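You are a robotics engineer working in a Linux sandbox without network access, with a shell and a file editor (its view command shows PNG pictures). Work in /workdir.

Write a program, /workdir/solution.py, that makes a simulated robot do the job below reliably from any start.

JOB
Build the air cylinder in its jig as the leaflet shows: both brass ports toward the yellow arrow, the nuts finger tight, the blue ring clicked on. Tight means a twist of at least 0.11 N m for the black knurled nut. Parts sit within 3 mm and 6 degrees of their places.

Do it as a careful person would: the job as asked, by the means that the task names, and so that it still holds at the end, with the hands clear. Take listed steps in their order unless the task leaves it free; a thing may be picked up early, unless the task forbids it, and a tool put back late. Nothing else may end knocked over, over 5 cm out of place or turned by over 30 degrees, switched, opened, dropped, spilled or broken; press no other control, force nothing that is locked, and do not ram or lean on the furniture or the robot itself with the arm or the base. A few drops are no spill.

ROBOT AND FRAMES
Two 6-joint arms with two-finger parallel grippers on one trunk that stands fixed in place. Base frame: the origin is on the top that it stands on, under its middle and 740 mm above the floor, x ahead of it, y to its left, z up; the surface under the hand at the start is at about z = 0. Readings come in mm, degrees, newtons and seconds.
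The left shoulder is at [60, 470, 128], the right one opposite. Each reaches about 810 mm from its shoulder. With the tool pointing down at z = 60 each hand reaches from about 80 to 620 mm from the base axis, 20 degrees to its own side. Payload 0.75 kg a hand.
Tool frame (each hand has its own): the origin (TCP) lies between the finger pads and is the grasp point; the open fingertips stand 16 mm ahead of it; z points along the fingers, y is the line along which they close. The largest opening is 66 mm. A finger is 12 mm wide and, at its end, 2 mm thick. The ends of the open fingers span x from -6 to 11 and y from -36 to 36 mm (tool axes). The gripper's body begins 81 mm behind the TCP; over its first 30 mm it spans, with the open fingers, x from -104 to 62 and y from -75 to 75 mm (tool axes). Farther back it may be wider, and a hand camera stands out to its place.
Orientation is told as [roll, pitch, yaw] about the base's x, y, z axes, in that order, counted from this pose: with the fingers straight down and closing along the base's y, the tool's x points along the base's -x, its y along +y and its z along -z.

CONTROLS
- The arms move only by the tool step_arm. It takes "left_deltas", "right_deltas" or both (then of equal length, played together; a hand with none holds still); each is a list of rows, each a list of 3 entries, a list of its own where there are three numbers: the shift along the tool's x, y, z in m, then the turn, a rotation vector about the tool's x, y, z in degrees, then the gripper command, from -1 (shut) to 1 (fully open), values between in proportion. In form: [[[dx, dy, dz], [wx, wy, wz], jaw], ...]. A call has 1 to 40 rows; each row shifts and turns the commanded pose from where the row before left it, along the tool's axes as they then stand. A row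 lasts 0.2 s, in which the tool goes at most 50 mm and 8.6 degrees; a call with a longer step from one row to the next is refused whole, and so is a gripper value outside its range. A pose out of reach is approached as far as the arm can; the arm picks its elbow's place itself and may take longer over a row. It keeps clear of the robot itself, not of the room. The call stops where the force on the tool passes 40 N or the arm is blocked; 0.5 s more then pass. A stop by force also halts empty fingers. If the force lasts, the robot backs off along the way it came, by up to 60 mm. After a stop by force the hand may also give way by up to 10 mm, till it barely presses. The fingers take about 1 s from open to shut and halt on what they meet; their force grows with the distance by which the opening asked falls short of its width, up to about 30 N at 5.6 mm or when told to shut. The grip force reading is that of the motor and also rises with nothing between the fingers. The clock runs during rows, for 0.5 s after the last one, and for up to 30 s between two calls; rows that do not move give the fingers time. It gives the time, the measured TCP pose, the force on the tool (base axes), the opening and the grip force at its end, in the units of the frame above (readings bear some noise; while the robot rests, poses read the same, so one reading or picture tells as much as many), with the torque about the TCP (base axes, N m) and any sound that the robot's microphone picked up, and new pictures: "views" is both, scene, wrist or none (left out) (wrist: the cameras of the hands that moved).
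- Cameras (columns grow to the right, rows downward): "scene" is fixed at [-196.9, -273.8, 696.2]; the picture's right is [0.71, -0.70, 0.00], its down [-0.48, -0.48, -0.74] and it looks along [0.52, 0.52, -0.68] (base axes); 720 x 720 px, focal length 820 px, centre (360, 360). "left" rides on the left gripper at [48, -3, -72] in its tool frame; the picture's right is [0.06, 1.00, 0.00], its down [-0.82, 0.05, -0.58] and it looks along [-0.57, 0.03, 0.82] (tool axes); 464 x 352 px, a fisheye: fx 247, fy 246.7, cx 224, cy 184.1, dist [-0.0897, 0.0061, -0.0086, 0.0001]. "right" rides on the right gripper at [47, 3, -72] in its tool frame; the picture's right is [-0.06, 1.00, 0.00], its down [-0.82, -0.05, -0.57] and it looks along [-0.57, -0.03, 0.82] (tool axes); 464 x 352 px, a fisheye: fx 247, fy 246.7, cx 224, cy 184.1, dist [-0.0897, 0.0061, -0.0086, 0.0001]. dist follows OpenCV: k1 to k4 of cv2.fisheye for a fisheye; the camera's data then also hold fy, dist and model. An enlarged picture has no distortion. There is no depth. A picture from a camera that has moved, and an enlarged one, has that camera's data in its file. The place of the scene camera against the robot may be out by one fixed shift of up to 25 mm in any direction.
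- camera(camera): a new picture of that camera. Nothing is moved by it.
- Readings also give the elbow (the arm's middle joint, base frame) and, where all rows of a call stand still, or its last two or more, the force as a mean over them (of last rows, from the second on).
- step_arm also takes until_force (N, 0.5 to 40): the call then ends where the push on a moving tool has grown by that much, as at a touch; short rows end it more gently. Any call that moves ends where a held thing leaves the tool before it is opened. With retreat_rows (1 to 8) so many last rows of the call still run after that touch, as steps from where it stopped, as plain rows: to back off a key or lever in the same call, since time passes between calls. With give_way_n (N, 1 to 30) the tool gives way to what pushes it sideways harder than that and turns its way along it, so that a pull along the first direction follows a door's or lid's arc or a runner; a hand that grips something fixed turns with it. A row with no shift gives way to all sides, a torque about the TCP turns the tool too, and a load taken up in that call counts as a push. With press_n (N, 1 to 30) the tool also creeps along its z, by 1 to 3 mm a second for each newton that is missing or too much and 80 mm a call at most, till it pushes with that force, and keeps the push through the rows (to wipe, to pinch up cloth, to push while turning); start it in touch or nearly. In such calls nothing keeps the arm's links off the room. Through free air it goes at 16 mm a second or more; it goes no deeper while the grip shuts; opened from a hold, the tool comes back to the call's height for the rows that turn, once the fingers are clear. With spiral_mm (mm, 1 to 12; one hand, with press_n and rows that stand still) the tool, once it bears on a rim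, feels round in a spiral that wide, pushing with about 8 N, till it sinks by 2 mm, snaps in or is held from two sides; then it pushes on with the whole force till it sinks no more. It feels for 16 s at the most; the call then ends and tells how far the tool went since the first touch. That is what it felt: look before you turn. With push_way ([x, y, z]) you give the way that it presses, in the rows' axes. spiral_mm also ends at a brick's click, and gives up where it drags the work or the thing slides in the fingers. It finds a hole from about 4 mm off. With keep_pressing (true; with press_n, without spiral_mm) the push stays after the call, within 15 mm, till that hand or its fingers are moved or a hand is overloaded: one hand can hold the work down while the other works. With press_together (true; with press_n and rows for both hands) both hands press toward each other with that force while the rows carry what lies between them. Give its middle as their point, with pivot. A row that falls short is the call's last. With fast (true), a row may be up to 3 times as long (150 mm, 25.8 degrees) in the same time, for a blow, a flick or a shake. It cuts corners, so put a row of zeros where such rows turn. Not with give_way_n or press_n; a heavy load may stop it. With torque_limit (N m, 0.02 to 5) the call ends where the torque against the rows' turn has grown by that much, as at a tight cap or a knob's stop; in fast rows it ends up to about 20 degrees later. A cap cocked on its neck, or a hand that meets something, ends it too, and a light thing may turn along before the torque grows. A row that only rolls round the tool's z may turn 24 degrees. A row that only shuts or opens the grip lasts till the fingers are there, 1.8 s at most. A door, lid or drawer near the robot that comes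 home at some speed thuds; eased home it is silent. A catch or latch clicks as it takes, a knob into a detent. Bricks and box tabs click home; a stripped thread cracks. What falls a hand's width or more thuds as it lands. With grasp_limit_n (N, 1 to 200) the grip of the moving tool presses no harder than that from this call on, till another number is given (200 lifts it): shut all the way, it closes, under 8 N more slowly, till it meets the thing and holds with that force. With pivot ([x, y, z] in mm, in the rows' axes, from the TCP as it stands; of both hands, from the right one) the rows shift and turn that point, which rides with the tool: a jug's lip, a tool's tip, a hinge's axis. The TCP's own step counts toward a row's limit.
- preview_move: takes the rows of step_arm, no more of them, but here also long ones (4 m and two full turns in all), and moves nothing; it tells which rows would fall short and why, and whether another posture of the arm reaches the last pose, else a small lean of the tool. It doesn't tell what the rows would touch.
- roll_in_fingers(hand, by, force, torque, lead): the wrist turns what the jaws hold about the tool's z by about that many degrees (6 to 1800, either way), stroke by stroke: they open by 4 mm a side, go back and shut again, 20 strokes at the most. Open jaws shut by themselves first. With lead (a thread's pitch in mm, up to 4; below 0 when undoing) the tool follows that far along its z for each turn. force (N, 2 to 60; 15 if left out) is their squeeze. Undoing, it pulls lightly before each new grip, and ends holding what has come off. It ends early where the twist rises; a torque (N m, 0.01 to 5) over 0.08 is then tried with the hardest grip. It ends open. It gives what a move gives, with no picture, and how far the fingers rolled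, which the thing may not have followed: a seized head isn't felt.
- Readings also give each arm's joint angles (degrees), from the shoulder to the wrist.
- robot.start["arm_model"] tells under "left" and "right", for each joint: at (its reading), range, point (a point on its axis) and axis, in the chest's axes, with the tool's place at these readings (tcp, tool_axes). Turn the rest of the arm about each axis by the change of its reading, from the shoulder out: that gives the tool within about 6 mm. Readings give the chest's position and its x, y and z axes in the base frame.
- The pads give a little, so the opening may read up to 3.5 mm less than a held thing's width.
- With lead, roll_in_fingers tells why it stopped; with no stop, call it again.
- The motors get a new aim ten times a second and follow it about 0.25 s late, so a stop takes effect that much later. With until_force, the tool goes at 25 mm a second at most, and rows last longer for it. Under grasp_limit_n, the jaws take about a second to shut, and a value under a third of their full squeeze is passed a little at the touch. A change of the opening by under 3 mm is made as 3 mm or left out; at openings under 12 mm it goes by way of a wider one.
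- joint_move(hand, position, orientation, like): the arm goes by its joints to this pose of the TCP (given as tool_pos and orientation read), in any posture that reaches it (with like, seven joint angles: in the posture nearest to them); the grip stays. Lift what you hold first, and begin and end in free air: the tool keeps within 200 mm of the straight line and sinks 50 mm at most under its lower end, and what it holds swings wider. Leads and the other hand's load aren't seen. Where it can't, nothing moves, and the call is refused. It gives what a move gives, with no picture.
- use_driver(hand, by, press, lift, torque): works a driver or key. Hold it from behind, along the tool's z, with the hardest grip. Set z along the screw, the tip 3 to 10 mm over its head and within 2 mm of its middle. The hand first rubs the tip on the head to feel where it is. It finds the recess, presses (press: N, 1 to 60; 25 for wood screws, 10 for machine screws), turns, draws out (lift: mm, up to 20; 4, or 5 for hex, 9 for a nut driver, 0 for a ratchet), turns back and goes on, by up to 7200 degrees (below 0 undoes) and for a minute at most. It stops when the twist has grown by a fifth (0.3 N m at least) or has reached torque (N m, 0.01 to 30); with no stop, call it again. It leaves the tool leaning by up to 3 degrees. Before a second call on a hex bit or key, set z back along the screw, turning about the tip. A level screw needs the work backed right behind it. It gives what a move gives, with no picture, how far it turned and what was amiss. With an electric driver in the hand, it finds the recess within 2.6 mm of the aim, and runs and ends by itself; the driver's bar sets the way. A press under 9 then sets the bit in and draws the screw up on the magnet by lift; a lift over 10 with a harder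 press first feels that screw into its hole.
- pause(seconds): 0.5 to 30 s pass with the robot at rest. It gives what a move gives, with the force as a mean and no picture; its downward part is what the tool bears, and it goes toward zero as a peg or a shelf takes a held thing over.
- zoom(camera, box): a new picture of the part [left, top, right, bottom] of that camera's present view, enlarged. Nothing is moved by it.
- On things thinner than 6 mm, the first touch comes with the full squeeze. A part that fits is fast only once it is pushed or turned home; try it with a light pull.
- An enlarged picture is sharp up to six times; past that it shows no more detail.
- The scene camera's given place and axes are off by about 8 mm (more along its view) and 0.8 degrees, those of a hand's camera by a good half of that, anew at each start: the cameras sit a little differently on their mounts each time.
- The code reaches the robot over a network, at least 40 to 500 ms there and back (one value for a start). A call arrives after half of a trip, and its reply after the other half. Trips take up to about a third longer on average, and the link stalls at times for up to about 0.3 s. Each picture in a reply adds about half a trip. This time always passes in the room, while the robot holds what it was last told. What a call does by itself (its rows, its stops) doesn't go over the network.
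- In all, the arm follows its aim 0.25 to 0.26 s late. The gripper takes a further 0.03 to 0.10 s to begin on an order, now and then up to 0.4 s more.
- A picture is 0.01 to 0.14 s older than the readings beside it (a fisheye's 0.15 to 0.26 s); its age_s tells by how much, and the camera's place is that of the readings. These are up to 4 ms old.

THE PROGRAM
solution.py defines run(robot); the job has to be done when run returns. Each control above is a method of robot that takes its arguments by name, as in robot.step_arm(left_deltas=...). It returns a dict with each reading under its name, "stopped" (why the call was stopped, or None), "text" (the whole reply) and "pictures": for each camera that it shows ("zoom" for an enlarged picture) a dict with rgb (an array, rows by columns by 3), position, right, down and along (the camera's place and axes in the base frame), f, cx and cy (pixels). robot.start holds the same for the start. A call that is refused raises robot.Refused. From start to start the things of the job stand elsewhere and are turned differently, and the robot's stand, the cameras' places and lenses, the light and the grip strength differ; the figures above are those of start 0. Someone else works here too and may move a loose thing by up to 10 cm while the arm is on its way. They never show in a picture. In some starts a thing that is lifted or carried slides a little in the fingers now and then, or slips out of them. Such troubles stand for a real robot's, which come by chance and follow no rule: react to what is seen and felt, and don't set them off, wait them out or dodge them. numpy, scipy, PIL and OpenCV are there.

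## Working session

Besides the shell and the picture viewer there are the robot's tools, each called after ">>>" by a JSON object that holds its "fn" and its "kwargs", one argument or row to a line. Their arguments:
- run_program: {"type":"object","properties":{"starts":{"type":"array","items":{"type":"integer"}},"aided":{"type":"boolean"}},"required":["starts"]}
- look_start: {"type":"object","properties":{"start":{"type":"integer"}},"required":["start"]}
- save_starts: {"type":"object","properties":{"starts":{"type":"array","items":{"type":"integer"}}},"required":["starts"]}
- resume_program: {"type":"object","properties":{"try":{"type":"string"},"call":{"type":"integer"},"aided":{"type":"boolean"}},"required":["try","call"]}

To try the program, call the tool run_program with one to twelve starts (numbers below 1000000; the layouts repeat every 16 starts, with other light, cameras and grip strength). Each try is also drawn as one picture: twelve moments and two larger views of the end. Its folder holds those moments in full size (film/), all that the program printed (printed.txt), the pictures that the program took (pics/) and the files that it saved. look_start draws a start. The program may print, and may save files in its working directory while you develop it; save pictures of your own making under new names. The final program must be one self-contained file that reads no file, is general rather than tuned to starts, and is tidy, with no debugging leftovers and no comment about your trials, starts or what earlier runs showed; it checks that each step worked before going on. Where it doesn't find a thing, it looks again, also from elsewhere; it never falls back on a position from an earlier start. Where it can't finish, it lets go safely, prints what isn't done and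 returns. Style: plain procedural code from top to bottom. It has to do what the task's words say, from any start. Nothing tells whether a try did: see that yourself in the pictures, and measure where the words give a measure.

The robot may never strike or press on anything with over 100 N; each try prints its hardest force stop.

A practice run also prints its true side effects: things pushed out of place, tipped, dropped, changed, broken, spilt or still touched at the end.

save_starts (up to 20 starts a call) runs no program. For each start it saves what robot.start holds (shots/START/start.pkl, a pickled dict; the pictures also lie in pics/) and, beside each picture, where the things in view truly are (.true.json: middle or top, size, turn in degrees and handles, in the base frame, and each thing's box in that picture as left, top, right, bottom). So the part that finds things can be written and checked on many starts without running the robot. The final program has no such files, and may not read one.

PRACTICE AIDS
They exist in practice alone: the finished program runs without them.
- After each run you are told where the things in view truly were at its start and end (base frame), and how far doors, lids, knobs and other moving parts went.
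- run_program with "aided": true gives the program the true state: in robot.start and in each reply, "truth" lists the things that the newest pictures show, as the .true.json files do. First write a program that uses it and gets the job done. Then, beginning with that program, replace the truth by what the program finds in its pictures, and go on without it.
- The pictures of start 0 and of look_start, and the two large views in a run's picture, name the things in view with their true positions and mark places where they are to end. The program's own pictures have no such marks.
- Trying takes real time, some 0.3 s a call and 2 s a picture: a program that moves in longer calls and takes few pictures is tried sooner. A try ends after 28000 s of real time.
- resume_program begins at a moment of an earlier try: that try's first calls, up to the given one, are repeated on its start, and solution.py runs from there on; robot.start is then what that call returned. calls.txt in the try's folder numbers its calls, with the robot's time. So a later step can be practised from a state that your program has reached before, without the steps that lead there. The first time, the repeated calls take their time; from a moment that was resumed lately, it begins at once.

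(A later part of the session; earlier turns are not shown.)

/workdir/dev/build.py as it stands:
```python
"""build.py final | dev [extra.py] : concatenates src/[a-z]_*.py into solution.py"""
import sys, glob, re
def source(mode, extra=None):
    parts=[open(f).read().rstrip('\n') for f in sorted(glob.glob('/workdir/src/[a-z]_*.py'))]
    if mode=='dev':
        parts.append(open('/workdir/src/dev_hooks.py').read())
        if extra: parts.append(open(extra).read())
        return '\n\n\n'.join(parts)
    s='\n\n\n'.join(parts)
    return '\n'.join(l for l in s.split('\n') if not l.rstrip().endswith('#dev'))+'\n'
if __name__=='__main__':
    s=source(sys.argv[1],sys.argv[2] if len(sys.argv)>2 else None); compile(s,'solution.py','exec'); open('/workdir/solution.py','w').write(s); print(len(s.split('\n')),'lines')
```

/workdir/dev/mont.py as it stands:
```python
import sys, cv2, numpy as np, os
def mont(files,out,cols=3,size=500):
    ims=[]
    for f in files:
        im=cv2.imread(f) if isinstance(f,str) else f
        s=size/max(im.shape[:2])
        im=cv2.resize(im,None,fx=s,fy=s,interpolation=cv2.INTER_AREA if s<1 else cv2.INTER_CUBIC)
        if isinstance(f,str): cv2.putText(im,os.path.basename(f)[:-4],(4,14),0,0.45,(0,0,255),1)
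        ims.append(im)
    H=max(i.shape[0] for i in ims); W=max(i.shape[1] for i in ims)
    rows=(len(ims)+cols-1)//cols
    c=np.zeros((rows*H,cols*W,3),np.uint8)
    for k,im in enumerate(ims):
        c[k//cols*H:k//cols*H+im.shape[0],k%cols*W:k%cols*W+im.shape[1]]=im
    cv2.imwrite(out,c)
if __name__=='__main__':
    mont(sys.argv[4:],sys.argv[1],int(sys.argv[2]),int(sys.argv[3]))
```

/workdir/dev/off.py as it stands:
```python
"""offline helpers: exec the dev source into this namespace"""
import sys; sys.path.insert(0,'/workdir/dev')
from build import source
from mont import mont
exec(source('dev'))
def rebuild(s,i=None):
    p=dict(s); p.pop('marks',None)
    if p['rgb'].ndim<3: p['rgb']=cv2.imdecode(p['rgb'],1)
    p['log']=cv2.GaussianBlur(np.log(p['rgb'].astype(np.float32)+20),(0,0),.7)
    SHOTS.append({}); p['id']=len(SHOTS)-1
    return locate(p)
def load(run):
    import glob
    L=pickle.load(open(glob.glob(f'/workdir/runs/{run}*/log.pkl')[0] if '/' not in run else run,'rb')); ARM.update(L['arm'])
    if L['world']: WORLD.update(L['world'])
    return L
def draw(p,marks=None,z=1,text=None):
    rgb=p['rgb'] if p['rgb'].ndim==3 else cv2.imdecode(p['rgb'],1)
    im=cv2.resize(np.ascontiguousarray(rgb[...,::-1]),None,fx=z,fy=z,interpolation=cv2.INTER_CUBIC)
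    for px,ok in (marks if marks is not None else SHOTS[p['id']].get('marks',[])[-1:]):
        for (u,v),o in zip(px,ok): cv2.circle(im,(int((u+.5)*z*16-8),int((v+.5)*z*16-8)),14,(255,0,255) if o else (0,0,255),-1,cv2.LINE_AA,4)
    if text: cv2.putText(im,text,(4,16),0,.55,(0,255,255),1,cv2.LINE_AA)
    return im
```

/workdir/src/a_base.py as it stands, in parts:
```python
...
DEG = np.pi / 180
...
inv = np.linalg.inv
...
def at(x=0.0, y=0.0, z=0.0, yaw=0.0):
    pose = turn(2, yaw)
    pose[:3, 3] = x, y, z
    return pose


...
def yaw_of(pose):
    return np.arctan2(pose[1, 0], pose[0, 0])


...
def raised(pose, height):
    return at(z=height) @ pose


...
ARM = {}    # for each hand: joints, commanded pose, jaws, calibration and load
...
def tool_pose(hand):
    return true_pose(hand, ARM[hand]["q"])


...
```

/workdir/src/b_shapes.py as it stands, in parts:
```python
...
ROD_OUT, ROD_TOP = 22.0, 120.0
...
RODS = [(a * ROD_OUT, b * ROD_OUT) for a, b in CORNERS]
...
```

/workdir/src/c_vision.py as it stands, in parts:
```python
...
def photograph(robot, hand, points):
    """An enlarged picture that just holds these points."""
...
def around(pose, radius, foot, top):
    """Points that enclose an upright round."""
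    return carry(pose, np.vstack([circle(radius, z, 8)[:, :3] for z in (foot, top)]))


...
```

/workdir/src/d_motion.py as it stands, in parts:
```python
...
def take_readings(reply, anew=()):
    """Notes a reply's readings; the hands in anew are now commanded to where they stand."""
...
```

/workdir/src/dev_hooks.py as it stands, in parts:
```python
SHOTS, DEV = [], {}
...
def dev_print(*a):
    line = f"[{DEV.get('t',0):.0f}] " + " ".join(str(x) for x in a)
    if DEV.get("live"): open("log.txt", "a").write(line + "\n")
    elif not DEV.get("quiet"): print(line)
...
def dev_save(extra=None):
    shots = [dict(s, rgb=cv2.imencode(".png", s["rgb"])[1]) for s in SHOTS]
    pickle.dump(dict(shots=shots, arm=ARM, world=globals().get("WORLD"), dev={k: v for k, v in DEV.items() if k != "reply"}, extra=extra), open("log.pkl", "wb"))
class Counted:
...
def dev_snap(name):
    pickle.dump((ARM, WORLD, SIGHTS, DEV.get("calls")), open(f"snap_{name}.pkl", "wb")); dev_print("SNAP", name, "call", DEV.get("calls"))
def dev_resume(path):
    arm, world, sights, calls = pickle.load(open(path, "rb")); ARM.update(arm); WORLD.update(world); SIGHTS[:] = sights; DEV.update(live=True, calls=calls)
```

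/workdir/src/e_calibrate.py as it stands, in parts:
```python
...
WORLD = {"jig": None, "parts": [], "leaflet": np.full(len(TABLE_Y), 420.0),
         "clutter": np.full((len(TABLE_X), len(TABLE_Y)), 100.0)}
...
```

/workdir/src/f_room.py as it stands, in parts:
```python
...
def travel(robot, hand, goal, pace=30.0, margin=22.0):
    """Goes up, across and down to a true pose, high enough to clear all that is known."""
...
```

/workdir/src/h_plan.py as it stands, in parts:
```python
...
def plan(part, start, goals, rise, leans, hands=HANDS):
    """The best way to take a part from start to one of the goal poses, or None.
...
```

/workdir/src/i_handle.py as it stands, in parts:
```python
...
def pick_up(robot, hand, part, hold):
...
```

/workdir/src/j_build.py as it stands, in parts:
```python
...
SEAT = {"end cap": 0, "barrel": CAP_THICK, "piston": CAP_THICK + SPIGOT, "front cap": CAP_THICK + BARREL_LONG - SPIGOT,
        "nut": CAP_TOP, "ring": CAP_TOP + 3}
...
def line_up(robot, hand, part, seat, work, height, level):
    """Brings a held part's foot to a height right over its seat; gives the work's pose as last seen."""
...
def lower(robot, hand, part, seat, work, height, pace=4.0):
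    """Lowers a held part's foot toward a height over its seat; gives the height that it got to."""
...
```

```bash
cd /workdir && cat src/i_handle.py src/j_build.py; cat runs/013_start2/log.txt | cut -c1-170; ls runs/013_start2
```

```text
# ---------------------------------------------------------------- taking and leaving parts

def part_picture(robot, hand, kind, pose, margin=8):
    size = norm(SHAPES[kind]["edges"][:, :2], axis=1).max()
    return photograph(robot, hand, around(pose, size + margin, 0, min(TALL[kind], 90)))


def sight_part(robot, hand, part, level):
    """Measures a loose part again; one that is not there any more counts as lost."""
    picture = part_picture(robot, hand, part["kind"], part["pose"], level)
    pose, share = measure(part["kind"], part["pose"], picture, level, standing(part))
    dev_print("   sight", part["kind"], picture["id"], round(share, 2), offset(pose, part["pose"])[:3].round(1), (offset(pose, part["pose"])[3:] / DEG).round(1))  #dev
    if share < SURE - .1:
        part["state"] = "lost"
        raise Trouble(f"the {part['kind']} is not where it was")
    part["pose"] = at(*pose[:3, 3], yaw_of(pose))
    return picture


def pick_up(robot, hand, part, hold):
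    kind = part["kind"]
    width, opening = GRASPS[kind][2:4]
    DEV["tag"] = "pick " + kind  #dev
    make_way(robot, hand)
    lift = hover_lift(kind, hold)
    ARM[hand]["jaw"] = 2 * opening / WIDEST - 1
    travel(robot, hand, raised(part["pose"] @ hold, lift))
    sight_part(robot, hand, part, 10)
    settle(robot, hand, raised(part["pose"] @ hold, lift), 1.5, 3)
    freely(glide(robot, hand, raised(part["pose"] @ hold, 2), 8, shiver=True))
    sight_part(robot, hand, part, 4)
    settle(robot, hand, part["pose"] @ hold, .8, .8)
    in_hand = inv(tool_pose(hand)) @ part["pose"]
    in_hand[1, 3] = 0
    gap = set_jaws(robot, hand, 0)
    dev_print("picked", kind, "gap", gap, "in hand", offset(in_hand, inv(hold))[:3].round(1))  #dev
    if not width - 5 < gap < width + 2:
        raise Trouble(f"the fingers did not close on the {kind}")
    part.update({"state": "held", "in hand": in_hand, "gap": gap})
    ARM[hand]["held"] = part
    freely(glide(robot, hand, raised(tool_pose(hand), 25), 8))


def sight_in_hand(picture, part, others):
    """Measures how a held part sits in the fingers."""
    solid, guess = SHAPES[part["kind"]], picture["tool"] @ part["in hand"]
    doubt = np.array([2.5, .3, 2.5, .7 * DEG, 5 * DEG, 1.5 * DEG * part["kind"].endswith("cap")])
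    pose, share, _ = fit(solid, guess, [picture], doubt, others, 2.5, inv(part["in hand"]) @ PAD)
    change = offset(inv(picture["tool"]) @ pose, part["in hand"])  #dev
    dev_print("   in hand", part["kind"], picture["id"], round(share, 2), change[:3].round(2), (change[3:] / DEG).round(1), "gap", picture["gap"])  #dev
    part["in hand"] = inv(picture["tool"]) @ pose
    return share


def let_go(robot, hand, part):
    """Opens the fingers and rises clear of the part."""
    kind = part["kind"]
    set_jaws(robot, hand, min(GRASPS[kind][2] + 9, WIDEST))
    ARM[hand]["held"] = None
    tips = carry(tool_pose(hand), [4, 0, 16])
    tops = [pose[2, 3] + solid["edges"][:, 2].max() for solid, pose in standing() if norm(pose[:2, 3] - tips[:2]) < 50]
    clear = highest(hand, tool_pose(hand), tool_pose(hand)[2, 3] + max(tops) + 12 - tips[2])
    freely(glide(robot, hand, true_pose(hand, clear), 8, shiver=True))


def set_down(robot, hand, part, spot):
    DEV["tag"] = "set down " + part["kind"]  #dev
    travel(robot, hand, raised(spot @ inv(part["in hand"]), 25), 25)
    sight_in_hand(part_picture(robot, hand, part["kind"], tool_pose(hand) @ part["in hand"]), part, standing())
    glide(robot, hand, raised(spot @ inv(part["in hand"]), -3), 5, shiver=True)
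    pose = tool_pose(hand) @ part["in hand"]
    part.update(state="loose", pose=at(*pose[:2, 3], 0, yaw_of(pose)))
    let_go(robot, hand, part)
# ---------------------------------------------------------------- building the cylinder

# Heights over the end cap's foot: where each part's foot ends, and the narrow places that it
# passes on its way there, from the top down.
CAP_TOP = CAP_THICK + BARREL_LONG + CAP_THICK
SEAT = {"end cap": 0, "barrel": CAP_THICK, "piston": CAP_THICK + SPIGOT, "front cap": CAP_THICK + BARREL_LONG - SPIGOT,
        "nut": CAP_TOP, "ring": CAP_TOP + 3}
PISTON_TOP = SEAT["piston"] + PISTON_LONG
NARROWS = {"end cap": (8,), "barrel": (ROD_TOP, CAP_THICK + SPIGOT), "piston": (ROD_TOP, CAP_THICK + BARREL_LONG),
           "front cap": (PISTON_TOP, ROD_TOP - SPIGOT), "nut": (ROD_TOP,), "ring": (PISTON_TOP,)}


def work_shape():
    """What has been built so far as one shape in the end cap's frame; at first, the jig."""
    fitted = [(SHAPES[part["kind"]], part["seat"]) for part in WORLD["parts"] if part["state"] == "fitted"]
    fitted = fitted or [(SHAPES["jig"], at(z=-PLATE_TOP))]

    def uprights(name):
        return [(*carry(pose, [*item[:2], 0])[:2], *item[2:-2], *(item[-2:] + pose[2, 3]))
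                for solid, pose in fitted for item in solid[name]]

    return shape([moved(pose, solid["edges"]) for solid, pose in fitted], uprights("tubes"),
                 [planes @ inv(pose) for solid, pose in fitted for planes in solid["blocks"]], uprights("rounds"))


def loose_things():
    return [(SHAPES[part["kind"]], part["pose"]) for part in WORLD["parts"] if part["state"] == "loose"]


def sight_work(picture, work, height, others=()):
    """The work's pose as this picture shows it, measured best at the given height."""
    pose, share, _ = fit(work_shape(), work, [picture], doubts(2.5, 2, .3, 1), [*loose_things(), *others], 3, at(z=height))
    change = offset(pose @ at(z=height), work @ at(z=height))  #dev
    dev_print("   work", picture["id"], round(share, 2), change[:3].round(2), (change[3:] / DEG).round(1))  #dev
    if share < .35:
        raise Trouble("the work cannot be made out")
    return pose


def line_up(robot, hand, part, seat, work, height, level):
    """Brings a held part's foot to a height right over its seat; gives the work's pose as last seen."""
    over = raised(seat, height - seat[2, 3])
    for _ in range(3):
        held = tool_pose(hand) @ part["in hand"]
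        size = norm(SHAPES[part["kind"]]["edges"][:, :2], axis=1).max()
        points = np.vstack([around(held, size + 4, 0, min(TALL[part["kind"]], 60)),
                            around(work, 70 if part["kind"] == "end cap" else 42, max(height - 60, 0), height)])
        picture = photograph(robot, hand, points)
        sight_in_hand(picture, part, [(work_shape(), work)])
        held = picture["tool"] @ part["in hand"]
        work = sight_work(picture, work, height, [(SHAPES[part["kind"]], held)])
        miss = offset(held, work @ over)
        dev_print("  line up", part["kind"], height, miss[:3].round(2), (miss[3:] / DEG).round(1))  #dev
        if norm(miss[:2]) < level and abs(miss[2]) < 2.5 and norm(miss[3:]) < 1.5 * DEG:
            break
        settle(robot, hand, work @ over @ inv(part["in hand"]), .7 * level, 1.5, part["in hand"][:3, 3])
        if norm(miss[:2]) < 3:
            break
    return work


def lower(robot, hand, part, seat, work, height, pace=4.0):
    """Lowers a held part's foot toward a height over its seat; gives the height that it got to."""
    goal = work @ raised(seat, height - seat[2, 3]) @ inv(part["in hand"])
    glide(robot, hand, goal, pace, shiver=True)
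    now = inv(work) @ tool_pose(hand) @ part["in hand"]
    dev_print("  lower", part["kind"], height, "got", now[2, 3].round(2), "aside", (now[:2, 3] - seat[:2, 3]).round(2), "F", ARM[hand]["force"], "gap", ARM[hand]["gap"])  #dev
    return now[2, 3]


def insert(robot, hand, part, seat):
    """Carries a held part over the work and down to its seat."""
    kind, work = part["kind"], WORLD["work"]
    DEV["tag"] = "insert " + kind  #dev
    narrows = NARROWS[kind]
    travel(robot, hand, work @ raised(seat, narrows[0] + 14 - seat[2, 3]) @ inv(part["in hand"]), 25)
    work = line_up(robot, hand, part, seat, work, narrows[0] + 8, 1.5)
    for height in narrows:
        lower(robot, hand, part, seat, work, height + 4, 6)
        work = line_up(robot, hand, part, seat, work, height + 4, .7)
    lower(robot, hand, part, seat, work, seat[2, 3] - 2, 3)
    return work


def fit_part(robot, part):
    kind = part["kind"]
    goals = turns(kind, WORLD["work"] @ at(z=SEAT[kind]))
    rise = PLATE_TOP + NARROWS[kind][0] + 14
    way = plan(part, part["pose"], goals, rise, LEANS)
    if way is None:
        hand, hold, part["pose"], spot = plan_relay(part, goals, rise, LEANS)
        pick_up(robot, hand, part, hold)
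        set_down(robot, hand, part, spot)
        way = plan(part, part["pose"], goals, rise, LEANS)
    hand, hold, part["pose"], goal = way
    dev_print("plan", kind, hand, "lean", round(180 - tilt_of(hold) / DEG), "yaw", round(yaw_of(goal @ hold @ DOWN) / DEG))  #dev
    seat = inv(WORLD["work"]) @ goal
    pick_up(robot, hand, part, hold)
    work = insert(robot, hand, part, seat)
    part.update(state="fitted", seat=seat, pose=WORLD["work"] @ seat)
    let_go(robot, hand, part)
    DEV["tag"] = "check " + kind  #dev
    picture = photograph(robot, hand, around(work, 50, 0, SEAT[kind] + TALL[kind]))
    sight_work(picture, work, SEAT[kind])
[0]    travel right [ 260. -400.  240.] top 221.0 room 21.8
[5]    travel left [260. 165. 250.] top 289.0 room 21.8
[10]    jig left 1 0.9 [ True False] [  1.9  -4.8 -14.4] [ 4.9 -1.6 -0.7]
[10]    travel left [250.  87. 215.] top 231.0 room 21.8
[15]    jig left 2 0.94 [ True False] [-0.1  1.7  1.2] [-0.   0.1  0. ]
[15]    travel left [245.  61. 215.] top 211.0 room 21.8
[20]    jig left 3 0.94 [ True False] [2.8 2.2 0.3] [-0.7 -0.3  0. ]
[20]    travel left [270.  76. 215.] top 212.0 room 21.8
[29]    jig left 4 0.92 [ True False] [ 0.4  0.4 -0.5] [ 0.  -0.2 -0.1]
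[29]    travel left [322. 138. 195.] top 202.0 room 21.8
[34]    jig left 5 0.83 [ True False] [ 0.9 -0.4  0.4] [-0.3 -0.5 -0.1]
[34]    travel left [213. 161. 194.] top 192.0 room 21.8
[39]    jig left 6 0.86 [ True False] [ 0.6 -1.2  0.3] [-0.2 -0.1 -0. ]
[39]    travel left [164.  60. 195.] top 192.0 room 21.8
[44]    jig left 7 0.76 [ True False] [ 0.1 -1.1  1.1] [-0.3 -0.3 -0.2]
[46]    fingers left 1.0 [-0.3 -0.2 -2.8]
[49]    fingers left 1.0 [-0.2  0.1  0.2]
[49]    travel left [300. 115. 250.] top 223.0 room 21.8
[54]    travel left [300. 275. 250.] top 249.0 room 21.8
[58]    jig left 14 0.81 [ True False] [-0.1 -1.9 -0.2] [-0.2 -0.1  0. ]
[58]    travel left [300. 435. 250.] top 250.0 room 21.8
[63]    jig left 19 0.78 [ True False] [-0.6 -3.6 -1.6] [0.1 0.2 0.1]
[63]    travel right [238.  25. 209.] top 223.0 room 21.8
[69]    jig right 24 0.94 [ True False] [-1.  -7.3  3.3] [-2.7  1.3  2.2]
[69]    travel right [264.  44. 213.] top 201.0 room 21.8
[76]    jig right 25 0.95 [ True False] [2.6 8.5 0.9] [ 1.1 -0.1  0. ]
[76]    travel right [238.  54. 213.] top 208.0 room 21.8
[85]    jig right 26 0.92 [ True False] [ 0.1  0.9 -1.6] [ 0.   0.1 -0. ]
[85]    travel right [158.  54. 188.] top 192.0 room 21.8
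[90]    jig right 27 0.79 [ True False] [-1.1  1.2  2.6] [ 0.2 -0.4 -0.1]
[90]    travel right [230.  -9. 194.] top 182.0 room 21.8
[96]    jig right 28 0.85 [ True False] [ 0.2 -0.7 -0.7] [-0.2  0.3  0.1]
[96]    travel right [326.  -6. 188.] top 186.0 room 21.8
[101]    jig right 29 0.86 [ True False] [ 0.8 -0.   0.5] [ 0.2 -0.3  0.2]
[103]    fingers right 0.95 [-1.2 -0.2 -3.9]
[105]    fingers right 0.99 [-0.3 -0.   0.5]
[105]    travel right [300. -35. 250.] top 216.0 room 21.8
[110]    jig right 32 0.91 [ True False] [ 0.3  0.2 -0.7] [ 0.2  0.1 -0. ]
[110]    travel right [ 300. -195.  250.] top 246.0 room 21.8
[115]    jig right 37 0.86 [ True False] [ 0.6 -0.2 -1. ] [-0.2 -0.  -0.1]
[115]    hunt end cap [408. 216.] merit 0.42 share [0.9  0.89]
[115]    hunt end cap [363.  48.] merit 0.23 share [0.24 0.29]
[115]    hunt end cap [399. 228.] merit 0.21 share [0.42 0.35]
[115]    hunt barrel [183. 111.] merit 0.51 share [0.82 0.88]
[115]    hunt barrel [ 282. -243.] merit 0.25 share [0. 0.]
[115]    hunt barrel [ 324. -237.] merit 0.24 share [0. 0.]
[115]    hunt piston [405. 405.] merit 0.38 share [0.71 0.73]
[115]    hunt piston [ 288. -240.] merit 0.34 share [0. 0.]
[115]    hunt piston [369. -78.] merit 0.23 share [0. 0.]
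[115]    hunt front cap [363.  48.] merit 0.56 share [0.61 0.83]
[115]    hunt front cap [276. 348.] merit 0.19 share [0.   0.33]
[115]    hunt front cap [ 288. -237.] merit 0.17 share [0.   0.26]
[115]    hunt ring [369. -78.] merit 0.57 share [0.95 0.96]
[115]    hunt nut [ 285. -240.] merit 0.56 share [0. 0.]
[115]    hunt nut [ 246. -240.] merit 0.52 share [0. 0.]
[115]    hunt nut [447.  81.] merit 0.52 share [0.97 0.97]
[115]    hunt nut [ 327. -240.] merit 0.52 share [0. 0.]
[115]    hunt nut [249. -30.] merit 0.51 share [0.99 0.92]
[115]    hunt nut [465. 390.] merit 0.42 share [0.94 0.95]
[115]    hunt nut [327. 480.] merit 0.4 share [0.83 0.81]
[115]    hunt nut [ 378. -312.] merit 0.32 share [0. 0.]
[115]    port end cap [np.int64(0), np.int64(0), np.int64(0), np.int64(115)]
[115]    port front cap [np.int64(0), np.int64(103), np.int64(0), np.int64(0)]
[115] survey [('end cap', [407.0, 216.0], True), ('barrel', [182.0, 112.0], True), ('piston', [406.0, 402.0], True), ('front cap', [363.0, 50.0], True), ('ring', [370.0, 
[115] SNAP survey call 65
[115] plan end cap left lean 0 yaw 0
[115]    travel right [ 260. -400.  240.] top 243.0 room 21.8
[151]    travel left [393. 230. 150.] top 200.0 room 21.8
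[156]    sight end cap 42 0.85 [-0.2  0.6  2.7] [ 0.  -0.2 -0.1]
[161]    settle left 2 [-0.05 -0.74  0.02] 0.1
[165]    sight end cap 43 0.9 [-0.1 -0.2  0. ] [-0.1 -0.2  0.1]
[177]    settle left 5 [-0.65  0.26 -0.55] 0.25
[178] picked end cap gap 49.2 in hand [-0.9  0.  -0.6]
[179]    travel left [243.  81. 102.] top 135.0 room 21.9
[185]    in hand end cap 44 0.91 [0.35 0.18 0.01] [-0.1 -0.2 -0.1] gap 49.2
[185]    work 44 0.9 [ 0.4  -0.73  0.82] [-0.1 -0.1 -0.1]
[185]   line up end cap 16 [-0.3   3.37 -0.32] [ 0.9 -0.1  0.3]
[192]    settle left 3 [ 0.97 -0.46 -0.64] 0.22
[192]    in hand end cap 45 0.89 [0.09 0.01 0.02] [-0.   0.1  0. ] gap 49.2
[192]    work 45 0.91 [-0.46  1.22  0.26] [-0.  -0.1  0. ]
[192]   line up end cap 16 [ 1.34 -1.66 -0.91] [-0.1  0.1 -0.2]
[208]    settle left 7 [-0.68  0.38  1.21] 0.16
[210]   lower end cap 12 got 11.79 aside [ 0.13 -0.66] F [ 0.3 -0.4 -3. ] gap 49.2
[210]    in hand end cap 46 0.91 [0.21 0.01 0.04] [-0.   0.2  0. ] gap 49.2
[210]    work 46 0.93 [-0.28  0.42 -0.06] [ 0.  -0.1  0. ]
[210]   line up end cap 12 [ 0.2  -1.07 -0.19] [-0.1  0.2 -0. ]
[224]    settle left 6 [0.24 0.57 0.09] 0.05
[227]   lower end cap -2.0 got 2.09 aside [-0.18 -0.06] F [-1.8  1.3 -2.8] gap 49.2
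[233]    work 47 0.92 [ 0.7  -0.74  2.12] [-0.1 -0.  -0.1]
[233] SNAP endcap call 104
[233] plan barrel left lean 0 yaw -90
[233]    travel left [183. 109.  94.] top 174.0 room 21.8
[240]    sight barrel 48 0.55 [ 0.9 -0.6  1.2] [0.2 0.1 0. ]
[240]    settle left 0 [ 0.5  -0.19  2.  ] 0.84
[243]    sight barrel 49 0.76 [-0.3  0.   0.5] [0.1 0.1 0. ]
[245]    settle left 1 [ 0.19  0.79 -0.59] 0.11
[247] picked barrel gap 45.1 in hand [-0.5  0.  -0.6]
[248]    travel left [264.  79. 206.] top 228.0 room 21.8
[254]    in hand barrel 50 0.84 [ 1.21  0.32 -0.32] [-0.3  0.2 -0. ] gap 45.1
[254]    work 50 0.91 [0.26 2.09 2.66] [ 0.  -0.1  0. ]
[254]   line up barrel 128.0 [ 0.88 -1.74 -3.2 ] [ 0.7  0.2 -0.3]
[258]    settle left 2 [-0.96 -0.14 -0.53] 0.13
[261]   lower barrel 124.0 got 126.17 aside [-0.12 -2.24] F [ 0.3 -0.5 -1. ] gap 45.1
[261]    in hand barrel 51 0.86 [-0.03  0.06 -0.06] [-0.1 -0.  -0. ] gap 45.1
[261]    work 51 0.91 [-0.   -0.71  0.37] [-0.1 -0.   0. ]
[261]   line up barrel 124.0 [-0.07 -1.56  1.86] [-0.4 -0.4  0. ]
[277]    settle left 7 [-0.81  1.24 -0.28] 0.48
[282]   lower barrel 33.0 got 33.3 aside [0.14 1.4 ] F [ 0.8 -1.1 -0.4] gap 45.1
[282]    in hand barrel 52 0.83 [ 0.08 -0.01  0.05] [ 0.   0.1 -0. ] gap 45.1
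[282]    work 52 0.83 [-0.1   0.61 -0.06] [-0.  -0.1  0.1]
[282]   line up barrel 33.0 [0.24 0.86 0.32] [ 0.3  0.1 -0. ]
[291]    settle left 4 [ 0.08 -0.1   0.93] 0.2
[294]   lower barrel 21.999999999999996 got 24.07 aside [0.33 0.04] F [-1.7  2.7  0.1] gap 45.1
[299]    work 53 0.79 [ 0.14 -0.36  0.06] [-0.   0.  -0.1]
[299] SNAP barrel call 134
[299] plan piston left lean 0 yaw -45
[299]    travel left [408. 402. 153.] top 173.0 room 21.8
[306]    sight piston 54 0.84 [-1.7  0.7  2.9] [ 0.  -0.1 -0. ]
[311]    settle left 2 [-1.04 -0.07 -0.27] 0.24
[314]    sight piston 55 0.87 [0.4 0.3 0.8] [ 0.2 -0.   0. ]
[317]    settle left 1 [0.66 0.15 0.14] 0.25
[318] picked piston gap 15.2 in hand [0.8 0.  0.1]
[320]    travel left [266.  79. 244.] top 249.0 room 21.8
[327]    in hand piston 56 0.71 [-0.67 -0.46  1.56] [ 0.3 -1.7 -0. ] gap 15.2
[327]    work 56 0.68 [0.02 1.21 1.9 ] [-0.1 -0.2 -0.1]
[327]   line up piston 128.0 [ 3.88 -0.44 -2.04] [-0.5 -1.   0.3]
[339]    settle left 5 [-0.35  0.47  0.27] 0.03
[339]    in hand piston 57 0.71 [-0.17  0.26  1.22] [-0.1 -0.   0. ] gap 15.2
[339]    work 57 0.71 [-0.08 -0.03  0.72] [-0.  -0.1 -0. ]
[339]   line up piston 128.0 [ 0.02  0.59 -1.66] [0.1 0.  0. ]
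[342]   lower piston 124.0 got 122.78 aside [-1.02 -1.01] F [-0.4 -1.8 -2. ] gap 15.2
[342]    in hand piston 58 0.72 [ 0.    0.06 -0.1 ] [-0.  0.  0.] gap 15.2
[342]    work 58 0.66 [-0.12 -0.35  0.8 ] [-0.1 -0.1 -0. ]
[342]   line up piston 124.0 [-0.86 -0.61 -1.93] [ 0.1 -0.  -0.1]
[346]    settle left 2 [0.27 0.07 0.89] 0.24
[350]   lower piston 92.0 got 94.34 aside [1.35 0.44] F [-1.   1.9 -3.7] gap 15.2
[350]    in hand piston 59 0.72 [-0.04  0.    0.29] [-0.  -0.2 -0. ] gap 15.2
[350]    work 59 0.69 [ 0.12  0.48 -0.11] [0.1 0.1 0.1]
[350]   line up piston 92.0 [ 1.25 -0.06  2.16] [-0.6 -0.3  0.1]
[366]    settle left 7 [ 1.55 -1.79 -1.9 ] 0.41
[372]   lower piston 26.999999999999996 got 28.72 aside [0.18 1.09] F [-0.4  1.1 -2.4] gap 15.2
[377]    work 60 0.79 [-0.48  0.23  0.44] [-0.   0.1  0. ]
[377] SNAP piston call 168
[377] plan front cap left lean 0 yaw 180
[377]    travel left [366.  48.  62.] top 202.0 room 21.8
[383]    sight front cap 61 0.87 [-1.   1.3  2.5] [0.1 0.1 0.1]
[388]    settle left 2 [-0.1   0.14  1.56] 0.27
[391]    sight front cap 62 0.8 [ 0.1 -0.1  0.1] [-0.2 -0.3 -0.1]
[405]    settle left 6 [ 0.2  -0.76  0.88] 0.04
[406] picked front cap gap 57.4 in hand [0.6 0.  0.9]
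[408]    travel left [260.  81. 201.] top 212.0 room 21.8
[416]    in hand front cap 63 0.39 [1.28 0.13 2.38] [0.1 0.1 0.5] gap 57.4
[416]    work 63 0.9 [1.22 0.77 1.13] [ 0.  -0.1 -0.4]
[416]   line up front cap 160.0 [ 0.78 -1.87  2.96] [-0.  -0.2 -0.4]
[421]    settle left 2 [-0.29  0.2   0.61] 0.1
[423]   lower front cap 156.0 got 159.73 aside [ 0.75 -1.  ] F [-0.2 -0.7 -1.7] gap 57.4
[423]    in hand front cap 64 0.9 [-0.48 -0.03  2.5 ] [ 0.  -0.4 -0.4] gap 57.4
[423]    work 64 0.89 [-0.12  0.06  0.7 ] [-0.   0.  -0.1]
[423]   line up front cap 156.0 [ 0.37 -1.06  0.53] [-0.3  0.3  0.4]
[428]    settle left 2 [ 0.23  0.5  -0.19] 0.39
[432]   lower front cap 119.0 got 119.49 aside [-0.13  0.9 ] F [-0.1  0.4 -3.5] gap 57.4
[432]    in hand front cap 65 0.91 [0.01 0.   0.01] [ 0.  0. -0.] gap 57.4
[432]    work 65 0.8 [0.13 0.07 0.82] [-0.1  0.   0. ]
[432]   line up front cap 119.0 [-0.23  0.83 -0.34] [-0.  -0.2 -0.2]
[441]    settle left 4 [ 0.32  0.03 -0.3 ] 0.12
[446]   lower front cap 81.0 got 83.46 aside [-0.11 -0.17] F [-0.7  1.4  1.4] gap 57.4
[451]    work 66 0.72 [-0.13 -0.01  0.3 ] [0.1 0.1 0.1]
[451] SNAP frontcap call 200
calls.txt
film
film.png
log.pkl
log.txt
pics
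printed.txt
snap_barrel.pkl
snap_endcap.pkl
snap_frontcap.pkl
snap_piston.pkl
snap_survey.pkl
solution.py
```

```bash
cd /workdir && cat > dev/shots.py <<'EOF'
"""shots.py run id... : montage of logged shots with fit marks"""
import sys
exec(open('/workdir/dev/off.py').read())
L=load(sys.argv[1]); ims=[]
nomarks='-n' in sys.argv
ids=[int(a) for a in sys.argv[2:] if a!='-n']
for i in ids:
    s=L['shots'][i]
    ims.append(draw(s,[] if nomarks else s.get('marks',[])[-2:],text=f"{i} {s.get('tag')}"))
cols=min(4,len(ims)) if len(ims)>4 else min(len(ims),3) if len(ims)!=4 else 2
while len(ims)%cols: ims.append(np.zeros_like(ims[0]))
cv2.imwrite('/workdir/dev/out.png',np.vstack([np.hstack(ims[k:k+cols]) for k in range(0,len(ims),cols)]))
EOF
python3 dev/shots.py 013_start2 44 47 50 53 56 59 60 62 63 64 65 66
```

```text
(no output)
```

View /workdir/dev/out.png

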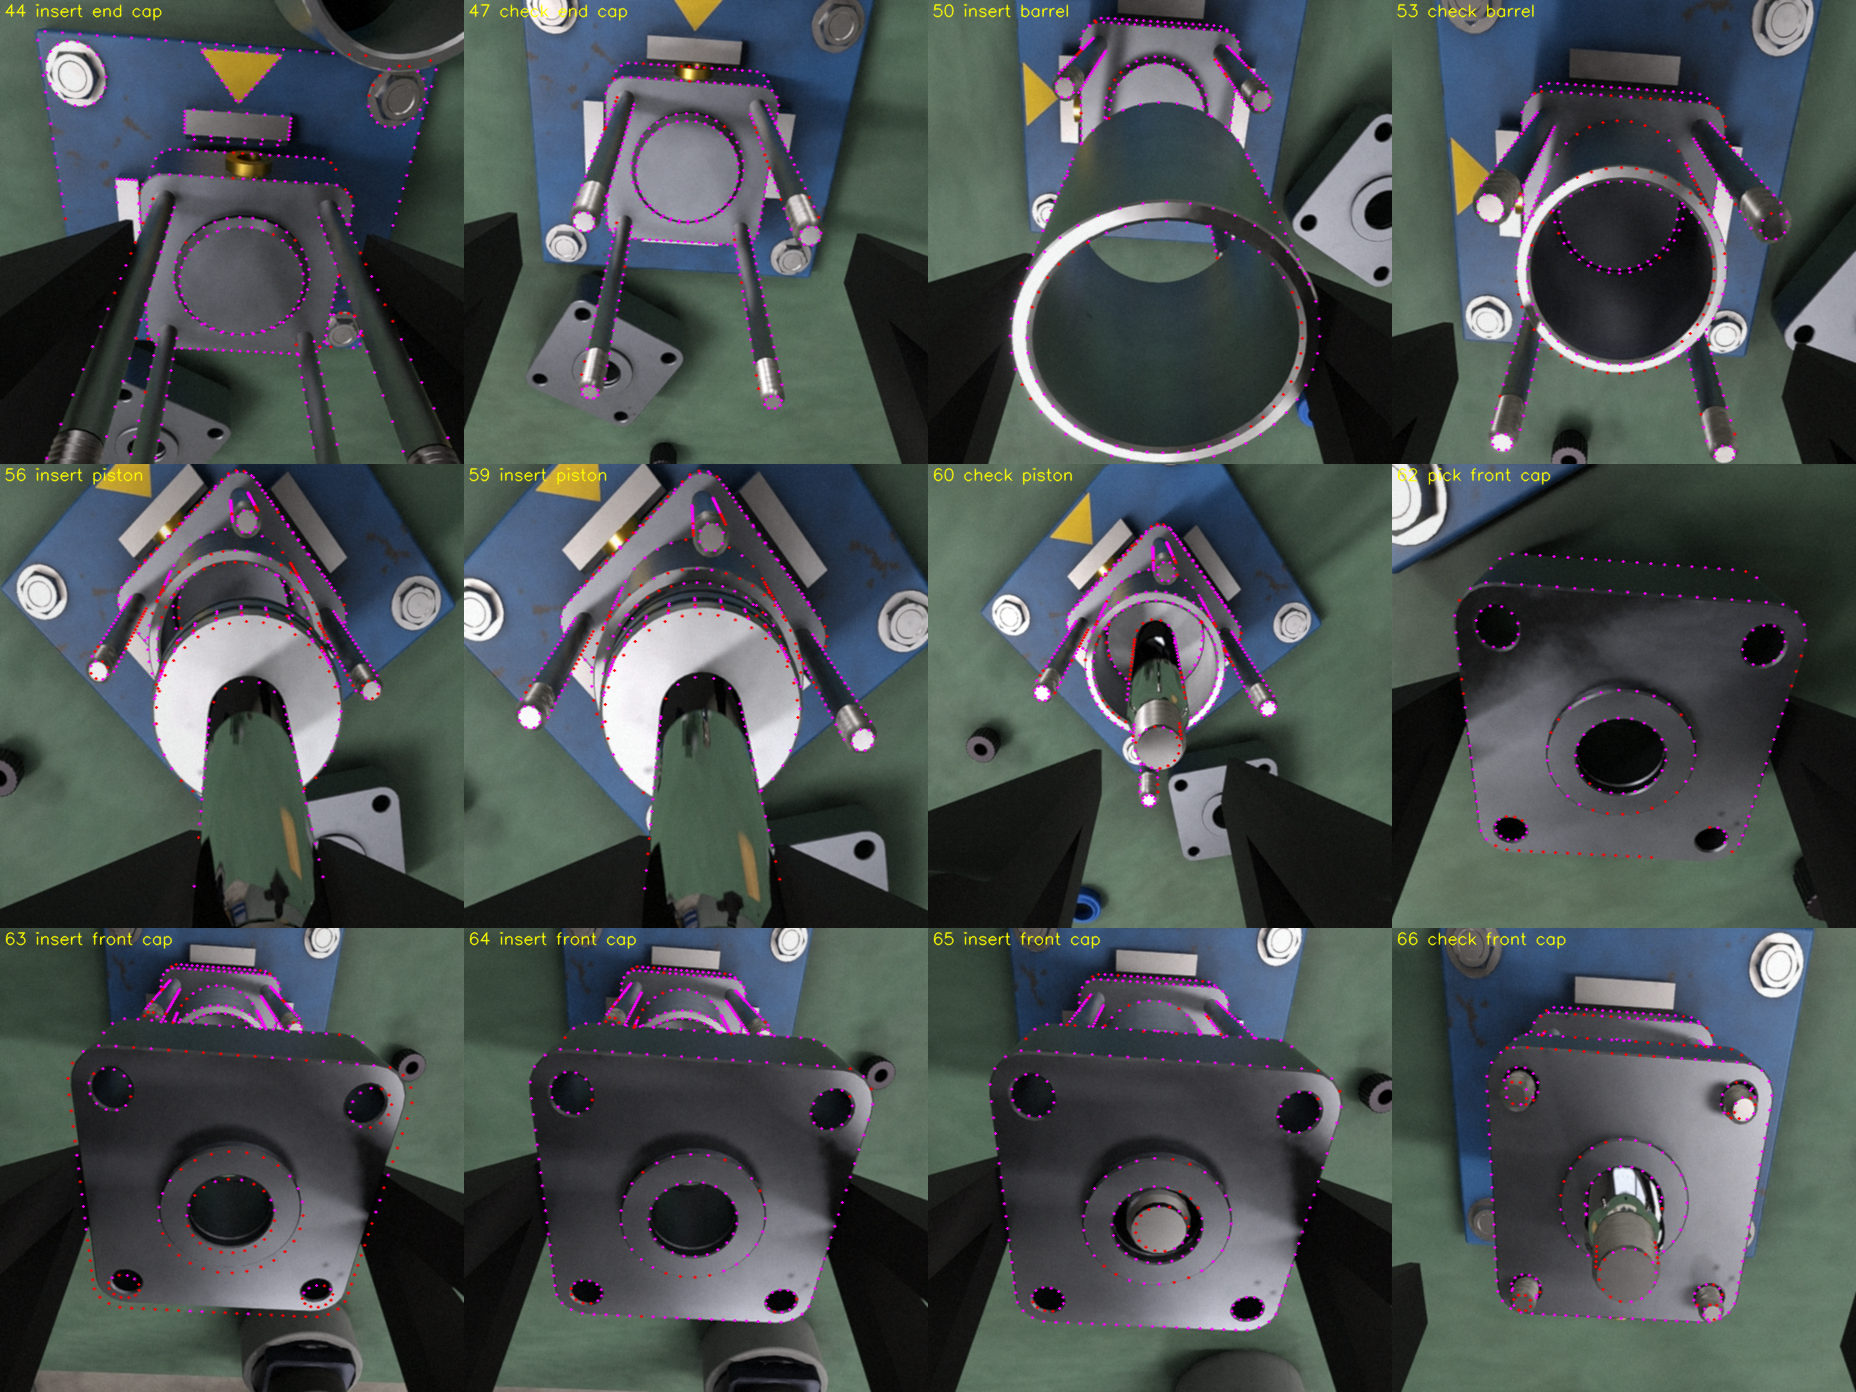

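```bash
cd /workdir && for r in 013_start4 013_start14; do echo == $r; grep -E "in hand|lower|SNAP|plan|picked|call" runs/$r/log.txt | cut -c1-140; done; grep -h settle runs/013_*/log.txt | awk '{print $4}' | sort | uniq -c
```

```text
== 013_start4
[119] SNAP survey call 64
[119] plan end cap left lean 0 yaw -90
[180] picked end cap gap 49.3 in hand [-0.5  0.   0. ]
[187]    in hand end cap 43 0.9 [-0.06 -0.05  0.1 ] [-0.2 -0.3  0.3] gap 49.3
[197]    in hand end cap 44 0.88 [ 0.1  -0.    0.03] [-0.   0.1 -0. ] gap 49.3
[200]   lower end cap 12 got 12.0 aside [ 0.6  -0.37] F [ 1.1 -2.8 -2.3] gap 49.3
[200]    in hand end cap 45 0.88 [ 0.04 -0.03  0.01] [ 0.  0. -0.] gap 49.3
[206]   lower end cap -2.0 got 4.22 aside [0.41 2.85] F [-0.4  4.8  2.3] gap 49.3
[211] SNAP endcap call 90
[211] plan barrel left lean 0 yaw -90
[240] picked barrel gap 45.0 in hand [-0.8  0.  -1. ]
[249]    in hand barrel 49 0.7 [ 0.32 -0.1  -0.77] [-0.2  0.   0. ] gap 45.0
[254]    in hand barrel 50 0.72 [ 0.05  0.06 -0.14] [-0.2  0.1  0. ] gap 45.0
[256]   lower barrel 124.0 got 125.12 aside [0.11 1.43] F [-2.   3.6 -3.2] gap 45.0
[256]    in hand barrel 51 0.7 [-0.01 -0.01 -0.07] [-0. -0.  0.] gap 45.0
[278]   lower barrel 33.0 got 31.19 aside [-1.04  0.67] F [ 0.4 -0.2 -1.5] gap 45.0
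[278]    in hand barrel 52 0.71 [ 0.17 -0.01  0.2 ] [0.1 0.3 0. ] gap 45.0
[289]   lower barrel 21.999999999999996 got 24.64 aside [0.57 0.18] F [-0.5  1.7 -1.9] gap 45.0
[294] SNAP barrel call 125
[294] plan piston left lean 0 yaw -90
[318] picked piston gap 15.2 in hand [-1.   0.  -0.5]
[326]    in hand piston 56 0.97 [ 0.76 -0.15 -2.65] [0.1 0.1 0. ] gap 15.2
[334]    in hand piston 57 0.95 [ 0.06 -0.01 -0.15] [0.  0.1 0. ] gap 15.2
[336]   lower piston 124.0 got 122.24 aside [0.54 0.73] F [ 0.2 -1.8 -2.3] gap 15.2
[336]    in hand piston 58 0.96 [ 0.03  0.08 -0.28] [-0. -0. -0.] gap 15.2
[354]   lower piston 92.0 got 91.65 aside [-0.96  0.32] F [-0.2  0.5 -2.5] gap 15.2
[354]    in hand piston 59 0.98 [-0.   -0.    0.09] [0. 0. 0.] gap 15.2
[361]   lower piston 26.999999999999996 got 29.66 aside [0.2  1.31] F [-1.6  2.7 -3. ] gap 15.2
[366] SNAP piston call 156
[366] plan front cap right lean 0 yaw 0
[392] picked front cap gap 57.4 in hand [0.  0.  0.1]
[402]    in hand front cap 63 0.78 [-0.08 -0.1  -0.01] [0.2 0.6 0.2] gap 57.4
[416]    in hand front cap 64 0.68 [-0.03 -0.04 -0.06] [ 0.  -0.4 -0.1] gap 57.4
[419]   lower front cap 156.0 got 154.12 aside [ 0.28 -0.09] F [-1.8 -5.8 -4.6] gap 57.4
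[419]    in hand front cap 65 0.68 [-0.   -0.02  0.06] [ 0.   0.1 -0. ] gap 57.4
[430]   lower front cap 119.0 got 121.76 aside [-0.08 -0.84] F [ 0.8  3.8 -1.7] gap 57.4
[430]    in hand front cap 66 0.78 [ 0.02  0.03 -0.01] [-0.1  0.3  0.1] gap 57.4
[445]   lower front cap 81.0 got 83.74 aside [ 0.06 -0.4 ] F [-1.  -5.2  2.9] gap 57.4
[451] SNAP frontcap call 191
== 013_start14
[134] SNAP survey call 63
[134] plan end cap left lean 0 yaw 0
[199] picked end cap gap 49.2 in hand [-0.8  0.  -0.6]
[206]    in hand end cap 42 0.93 [0.04 0.35 0.09] [ 0.  -0.1 -0.4] gap 49.2
[215]    in hand end cap 43 0.93 [-0.13  0.1  -0.16] [-0.1 -0.1  0. ] gap 49.2
[218]   lower end cap 12 got 15.27 aside [ 0.18 -2.06] F [ 0.4  0.5 -4. ] gap 49.2
[218]    in hand end cap 44 0.92 [0.06 0.   0.06] [-0.  0.  0.] gap 49.2
[225]   lower end cap -2.0 got 2.24 aside [-0.83 -0.81] F [-0.5  0.4  1. ] gap 49.2
[232] SNAP endcap call 88
[232] plan barrel left lean 0 yaw -90
[260] picked barrel gap 45.1 in hand [-0.5  0.   0.7]
[268]    in hand barrel 48 0.73 [ 0.69 -0.1  -0.57] [ 0.1 -0.  -0. ] gap 45.1
[272]   lower barrel 124.0 got 120.17 aside [-0.37  0.47] F [-0.8  2.7 -2.4] gap 45.1
[272]    in hand barrel 49 0.76 [ 0.06 -0.03 -0.11] [-0. -0.  0.] gap 45.1
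[288]   lower barrel 33.0 got 31.6 aside [1.38 0.47] F [ 0.  -1.6  0.5] gap 45.1
[288]    in hand barrel 50 0.75 [ 0.   -0.04  0.1 ] [-0.   0.1  0. ] gap 45.1
[303]   lower barrel 21.999999999999996 got 23.81 aside [ 0.1 -0.6] F [-1.3  3.1 -2.5] gap 45.1
[309] SNAP barrel call 116
[309] plan piston left lean 0 yaw -90
[337] picked piston gap 15.2 in hand [-0.8  0.  -0.3]
[346]    in hand piston 54 0.98 [ 0.79 -0.14 -0.88] [ 0.1 -0.3  0. ] gap 15.2
[349]   lower piston 124.0 got 118.67 aside [ 1.69 -0.09] F [ 0.9 -1.6 -0.9] gap 15.2
[349]    in hand piston 55 0.99 [ 0.06 -0.05 -0.19] [ 0.   0.1 -0. ] gap 15.2
[367]   lower piston 92.0 got 91.19 aside [-0.91  0.07] F [-2.   3.1 -3.6] gap 15.2
[367]    in hand piston 56 0.98 [-0.03  0.09 -0.02] [-0.1 -0.  -0. ] gap 15.2
[375]   lower piston 26.999999999999996 got 30.47 aside [ 0.84 -1.73] F [-0.6 -3.3  3.7] gap 15.2
[380] SNAP piston call 143
[380] plan front cap right lean 0 yaw 0
[415] picked front cap gap 57.6 in hand [ 0.3  0.  -0.6]
[423]    in hand front cap 60 0.84 [ 0.22 -0.09  0.12] [-0.   0.1 -0. ] gap 57.6
[427]   lower front cap 156.0 got 147.22 aside [-0.52 -0.37] F [-0.3  0.2 -2.8] gap 57.6
[427]    in hand front cap 61 0.84 [ 0.01 -0.02 -0.02] [ 0.   0.2 -0. ] gap 57.6
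[439]   lower front cap 119.0 got 117.84 aside [-0.47 -1.26] F [-1.1 -3.5 -3.8] gap 57.6
[439]    in hand front cap 62 0.85 [-0.    0.02 -0.03] [-0.1 -0.  -0. ] gap 57.6
[445]   lower front cap 81.0 got 82.37 aside [0.54 0.78] F [ 1.5  5.3 -0.7] gap 57.6
[452] SNAP frontcap call 168
      1 0
      9 1
     12 2
      9 3
      8 4
      5 5
      4 6
      4 7
```

```bash
cd /workdir && tail -3 runs/013_start2/calls.txt | cut -c1-200 && cat > dev/x_nut.py <<'EOF'
def truth_of(name):
    return [(np.round(t.get("middle", t.get("top", [0,0,0])),1).tolist(), t.get("turn")) for t in DEV.get("truth", []) if t.get("name") == name]
def show(reply, hand, label):
    take_readings(reply, [hand])
    extra = [l for l in reply["text"].split("\n") if not l.startswith(("left_", "right_", "chest", "time"))]
    dev_print(label, "F", reply[hand + "_contact_force"], "T", reply[hand + "_torque"], "gap", reply[hand + "_finger_gap"], "q6", round(ARM[hand]["q"][5] / DEG, 1), tool_pose(hand)[:3, 3].round(1), " | ".join(extra))
def peek(robot, hand, pose):
    p = photograph(robot, hand, around(pose, 22, -10, 24)); dev_print("   peek", p["id"], [t for t in DEV.get("truth", []) if "nut" in str(t.get("name")) and "knurl" in str(t.get("name"))])
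def run(robot):
    robot = Counted(robot); dev_resume("/workdir/runs/013_start2/snap_frontcap.pkl")
    try:
        part = WORLD["parts"][5]; kind = "nut"
        goals = [WORLD["work"] @ at(x, y, SEAT["nut"], np.arctan2(y, x) + k * np.pi + 45 * DEG) for x, y in RODS for k in (0, 1)]
        hand, hold, part["pose"], goal = plan(part, part["pose"], goals, 150, (0,))
        dev_print("plan", hand, goal[:3, 3], yaw_of(goal) / DEG)
        seat = inv(WORLD["work"]) @ goal
        pick_up(robot, hand, part, hold)
        work = WORLD["work"]; DEV["tag"] = "nut"
        travel(robot, hand, work @ raised(seat, ROD_TOP + 14 - seat[2, 3]) @ inv(part["in hand"]), 25)
        work = line_up(robot, hand, part, seat, work, ROD_TOP + 9, 1)
        work = line_up(robot, hand, part, seat, work, ROD_TOP + 4, .5)
        work = line_up(robot, hand, part, seat, work, ROD_TOP + 4, .5)
        lower(robot, hand, part, seat, work, ROD_TOP - 4, 2)
        peek(robot, hand, goal)
        WORLD["x"] = (hand, goal, work, seat); dev_snap("nut")
        for by in (90, 180, 360):
            show(robot.roll_in_fingers(hand=hand, by=by, lead=1.0, torque=.2), hand, f"roll {by}")
            peek(robot, hand, goal)
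    except Trouble as e: print("Trouble", e)
    finally:
        dev_save()
EOF
python3 dev/build.py dev dev/x_nut.py
```

```text
198 446.9 s step_arm
199 450.8 s step_arm
200 450.9 s zoom
1458 lines
```

>>> {"fn": "resume_program", "kwargs": {
  "try": "013_start2",
  "call": 200,
  "aided": true
}}

```text
start 2: the program ran to its end; ended at 575 s after 38 calls; force stops 0; side effects: piston is still touched; tie nut is still touched; picture: runs/014_start2/film.png
truly, at the start (base frame, mm): tie-rod end cap middle [394.0, 220.0, 60.0], turned -134.0 degrees; cylinder barrel middle [173.0, 113.0, 32.0], turned -168.0 degrees; piston middle [392.0, 404.0, 62.0], turned -84.0 degrees; front cap middle [354.0, 53.0, 16.0], turned 61.0 degrees; black knurled nut middle [315.0, 479.0, 8.0], turned 116.0 degrees; black knurled nut middle [240.0, -26.0, 8.0], turned -25.0 degrees; black knurled nut middle [452.0, 390.0, 8.0], turned -122.0 degrees; black knurled nut middle [436.0, 85.0, 8.0], turned 119.0 degrees; blue wiper ring middle [360.0, -72.0, 5.0], turned 165.0 degrees; leaflet middle [587.0, -475.0, 133.0], turned -90.0 degrees; bushed flex ring middle [368.0, -345.0, 7.0], turned -65.0 degrees; studded hub middle [257.0, -333.0, 25.0], turned -76.0 degrees; drilled hub middle [239.0, -612.0, 14.0], turned -110.0 degrees; brass knurled nut middle [318.0, -235.0, 14.0], turned 90.0 degrees; brass knurled nut middle [278.0, -235.0, 14.0], turned 90.0 degrees; nut block middle [253.0, 330.0, 5.0], turned -90.0 degrees
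truly, at the end (base frame, mm): tie-rod end cap middle [254.0, 91.0, 73.0], turned -90.0 degrees; cylinder barrel middle [255.0, 90.0, 69.0], turned 162.0 degrees; piston middle [257.0, 94.0, 104.0], turned -103.0 degrees; front cap middle [255.0, 94.0, 112.0], turned -90.0 degrees; black knurled nut middle [315.0, 479.0, 8.0], turned 116.0 degrees; black knurled nut middle [240.0, -26.0, 8.0], turned -25.0 degrees; black knurled nut middle [452.0, 390.0, 8.0], turned -122.0 degrees; black knurled nut middle [279.0, 118.0, 136.0], turned -62.0 degrees; blue wiper ring middle [360.0, -72.0, 5.0], turned 165.0 degrees; studded hub middle [257.0, -333.0, 25.0], turned -76.0 degrees; nut block middle [253.0, 330.0, 5.0], turned -90.0 degrees; bushed flex ring middle [368.0, -345.0, 7.0], turned -65.0 degrees; brass knurled nut middle [238.0, -235.0, 14.0], turned 90.0 degrees; brass knurled nut middle [278.0, -235.0, 14.0], turned 90.0 degrees; brass knurled nut middle [318.0, -235.0, 14.0], turned 90.0 degrees; nut block middle [278.0, -235.0, 5.0], turned -90.0 degrees
```

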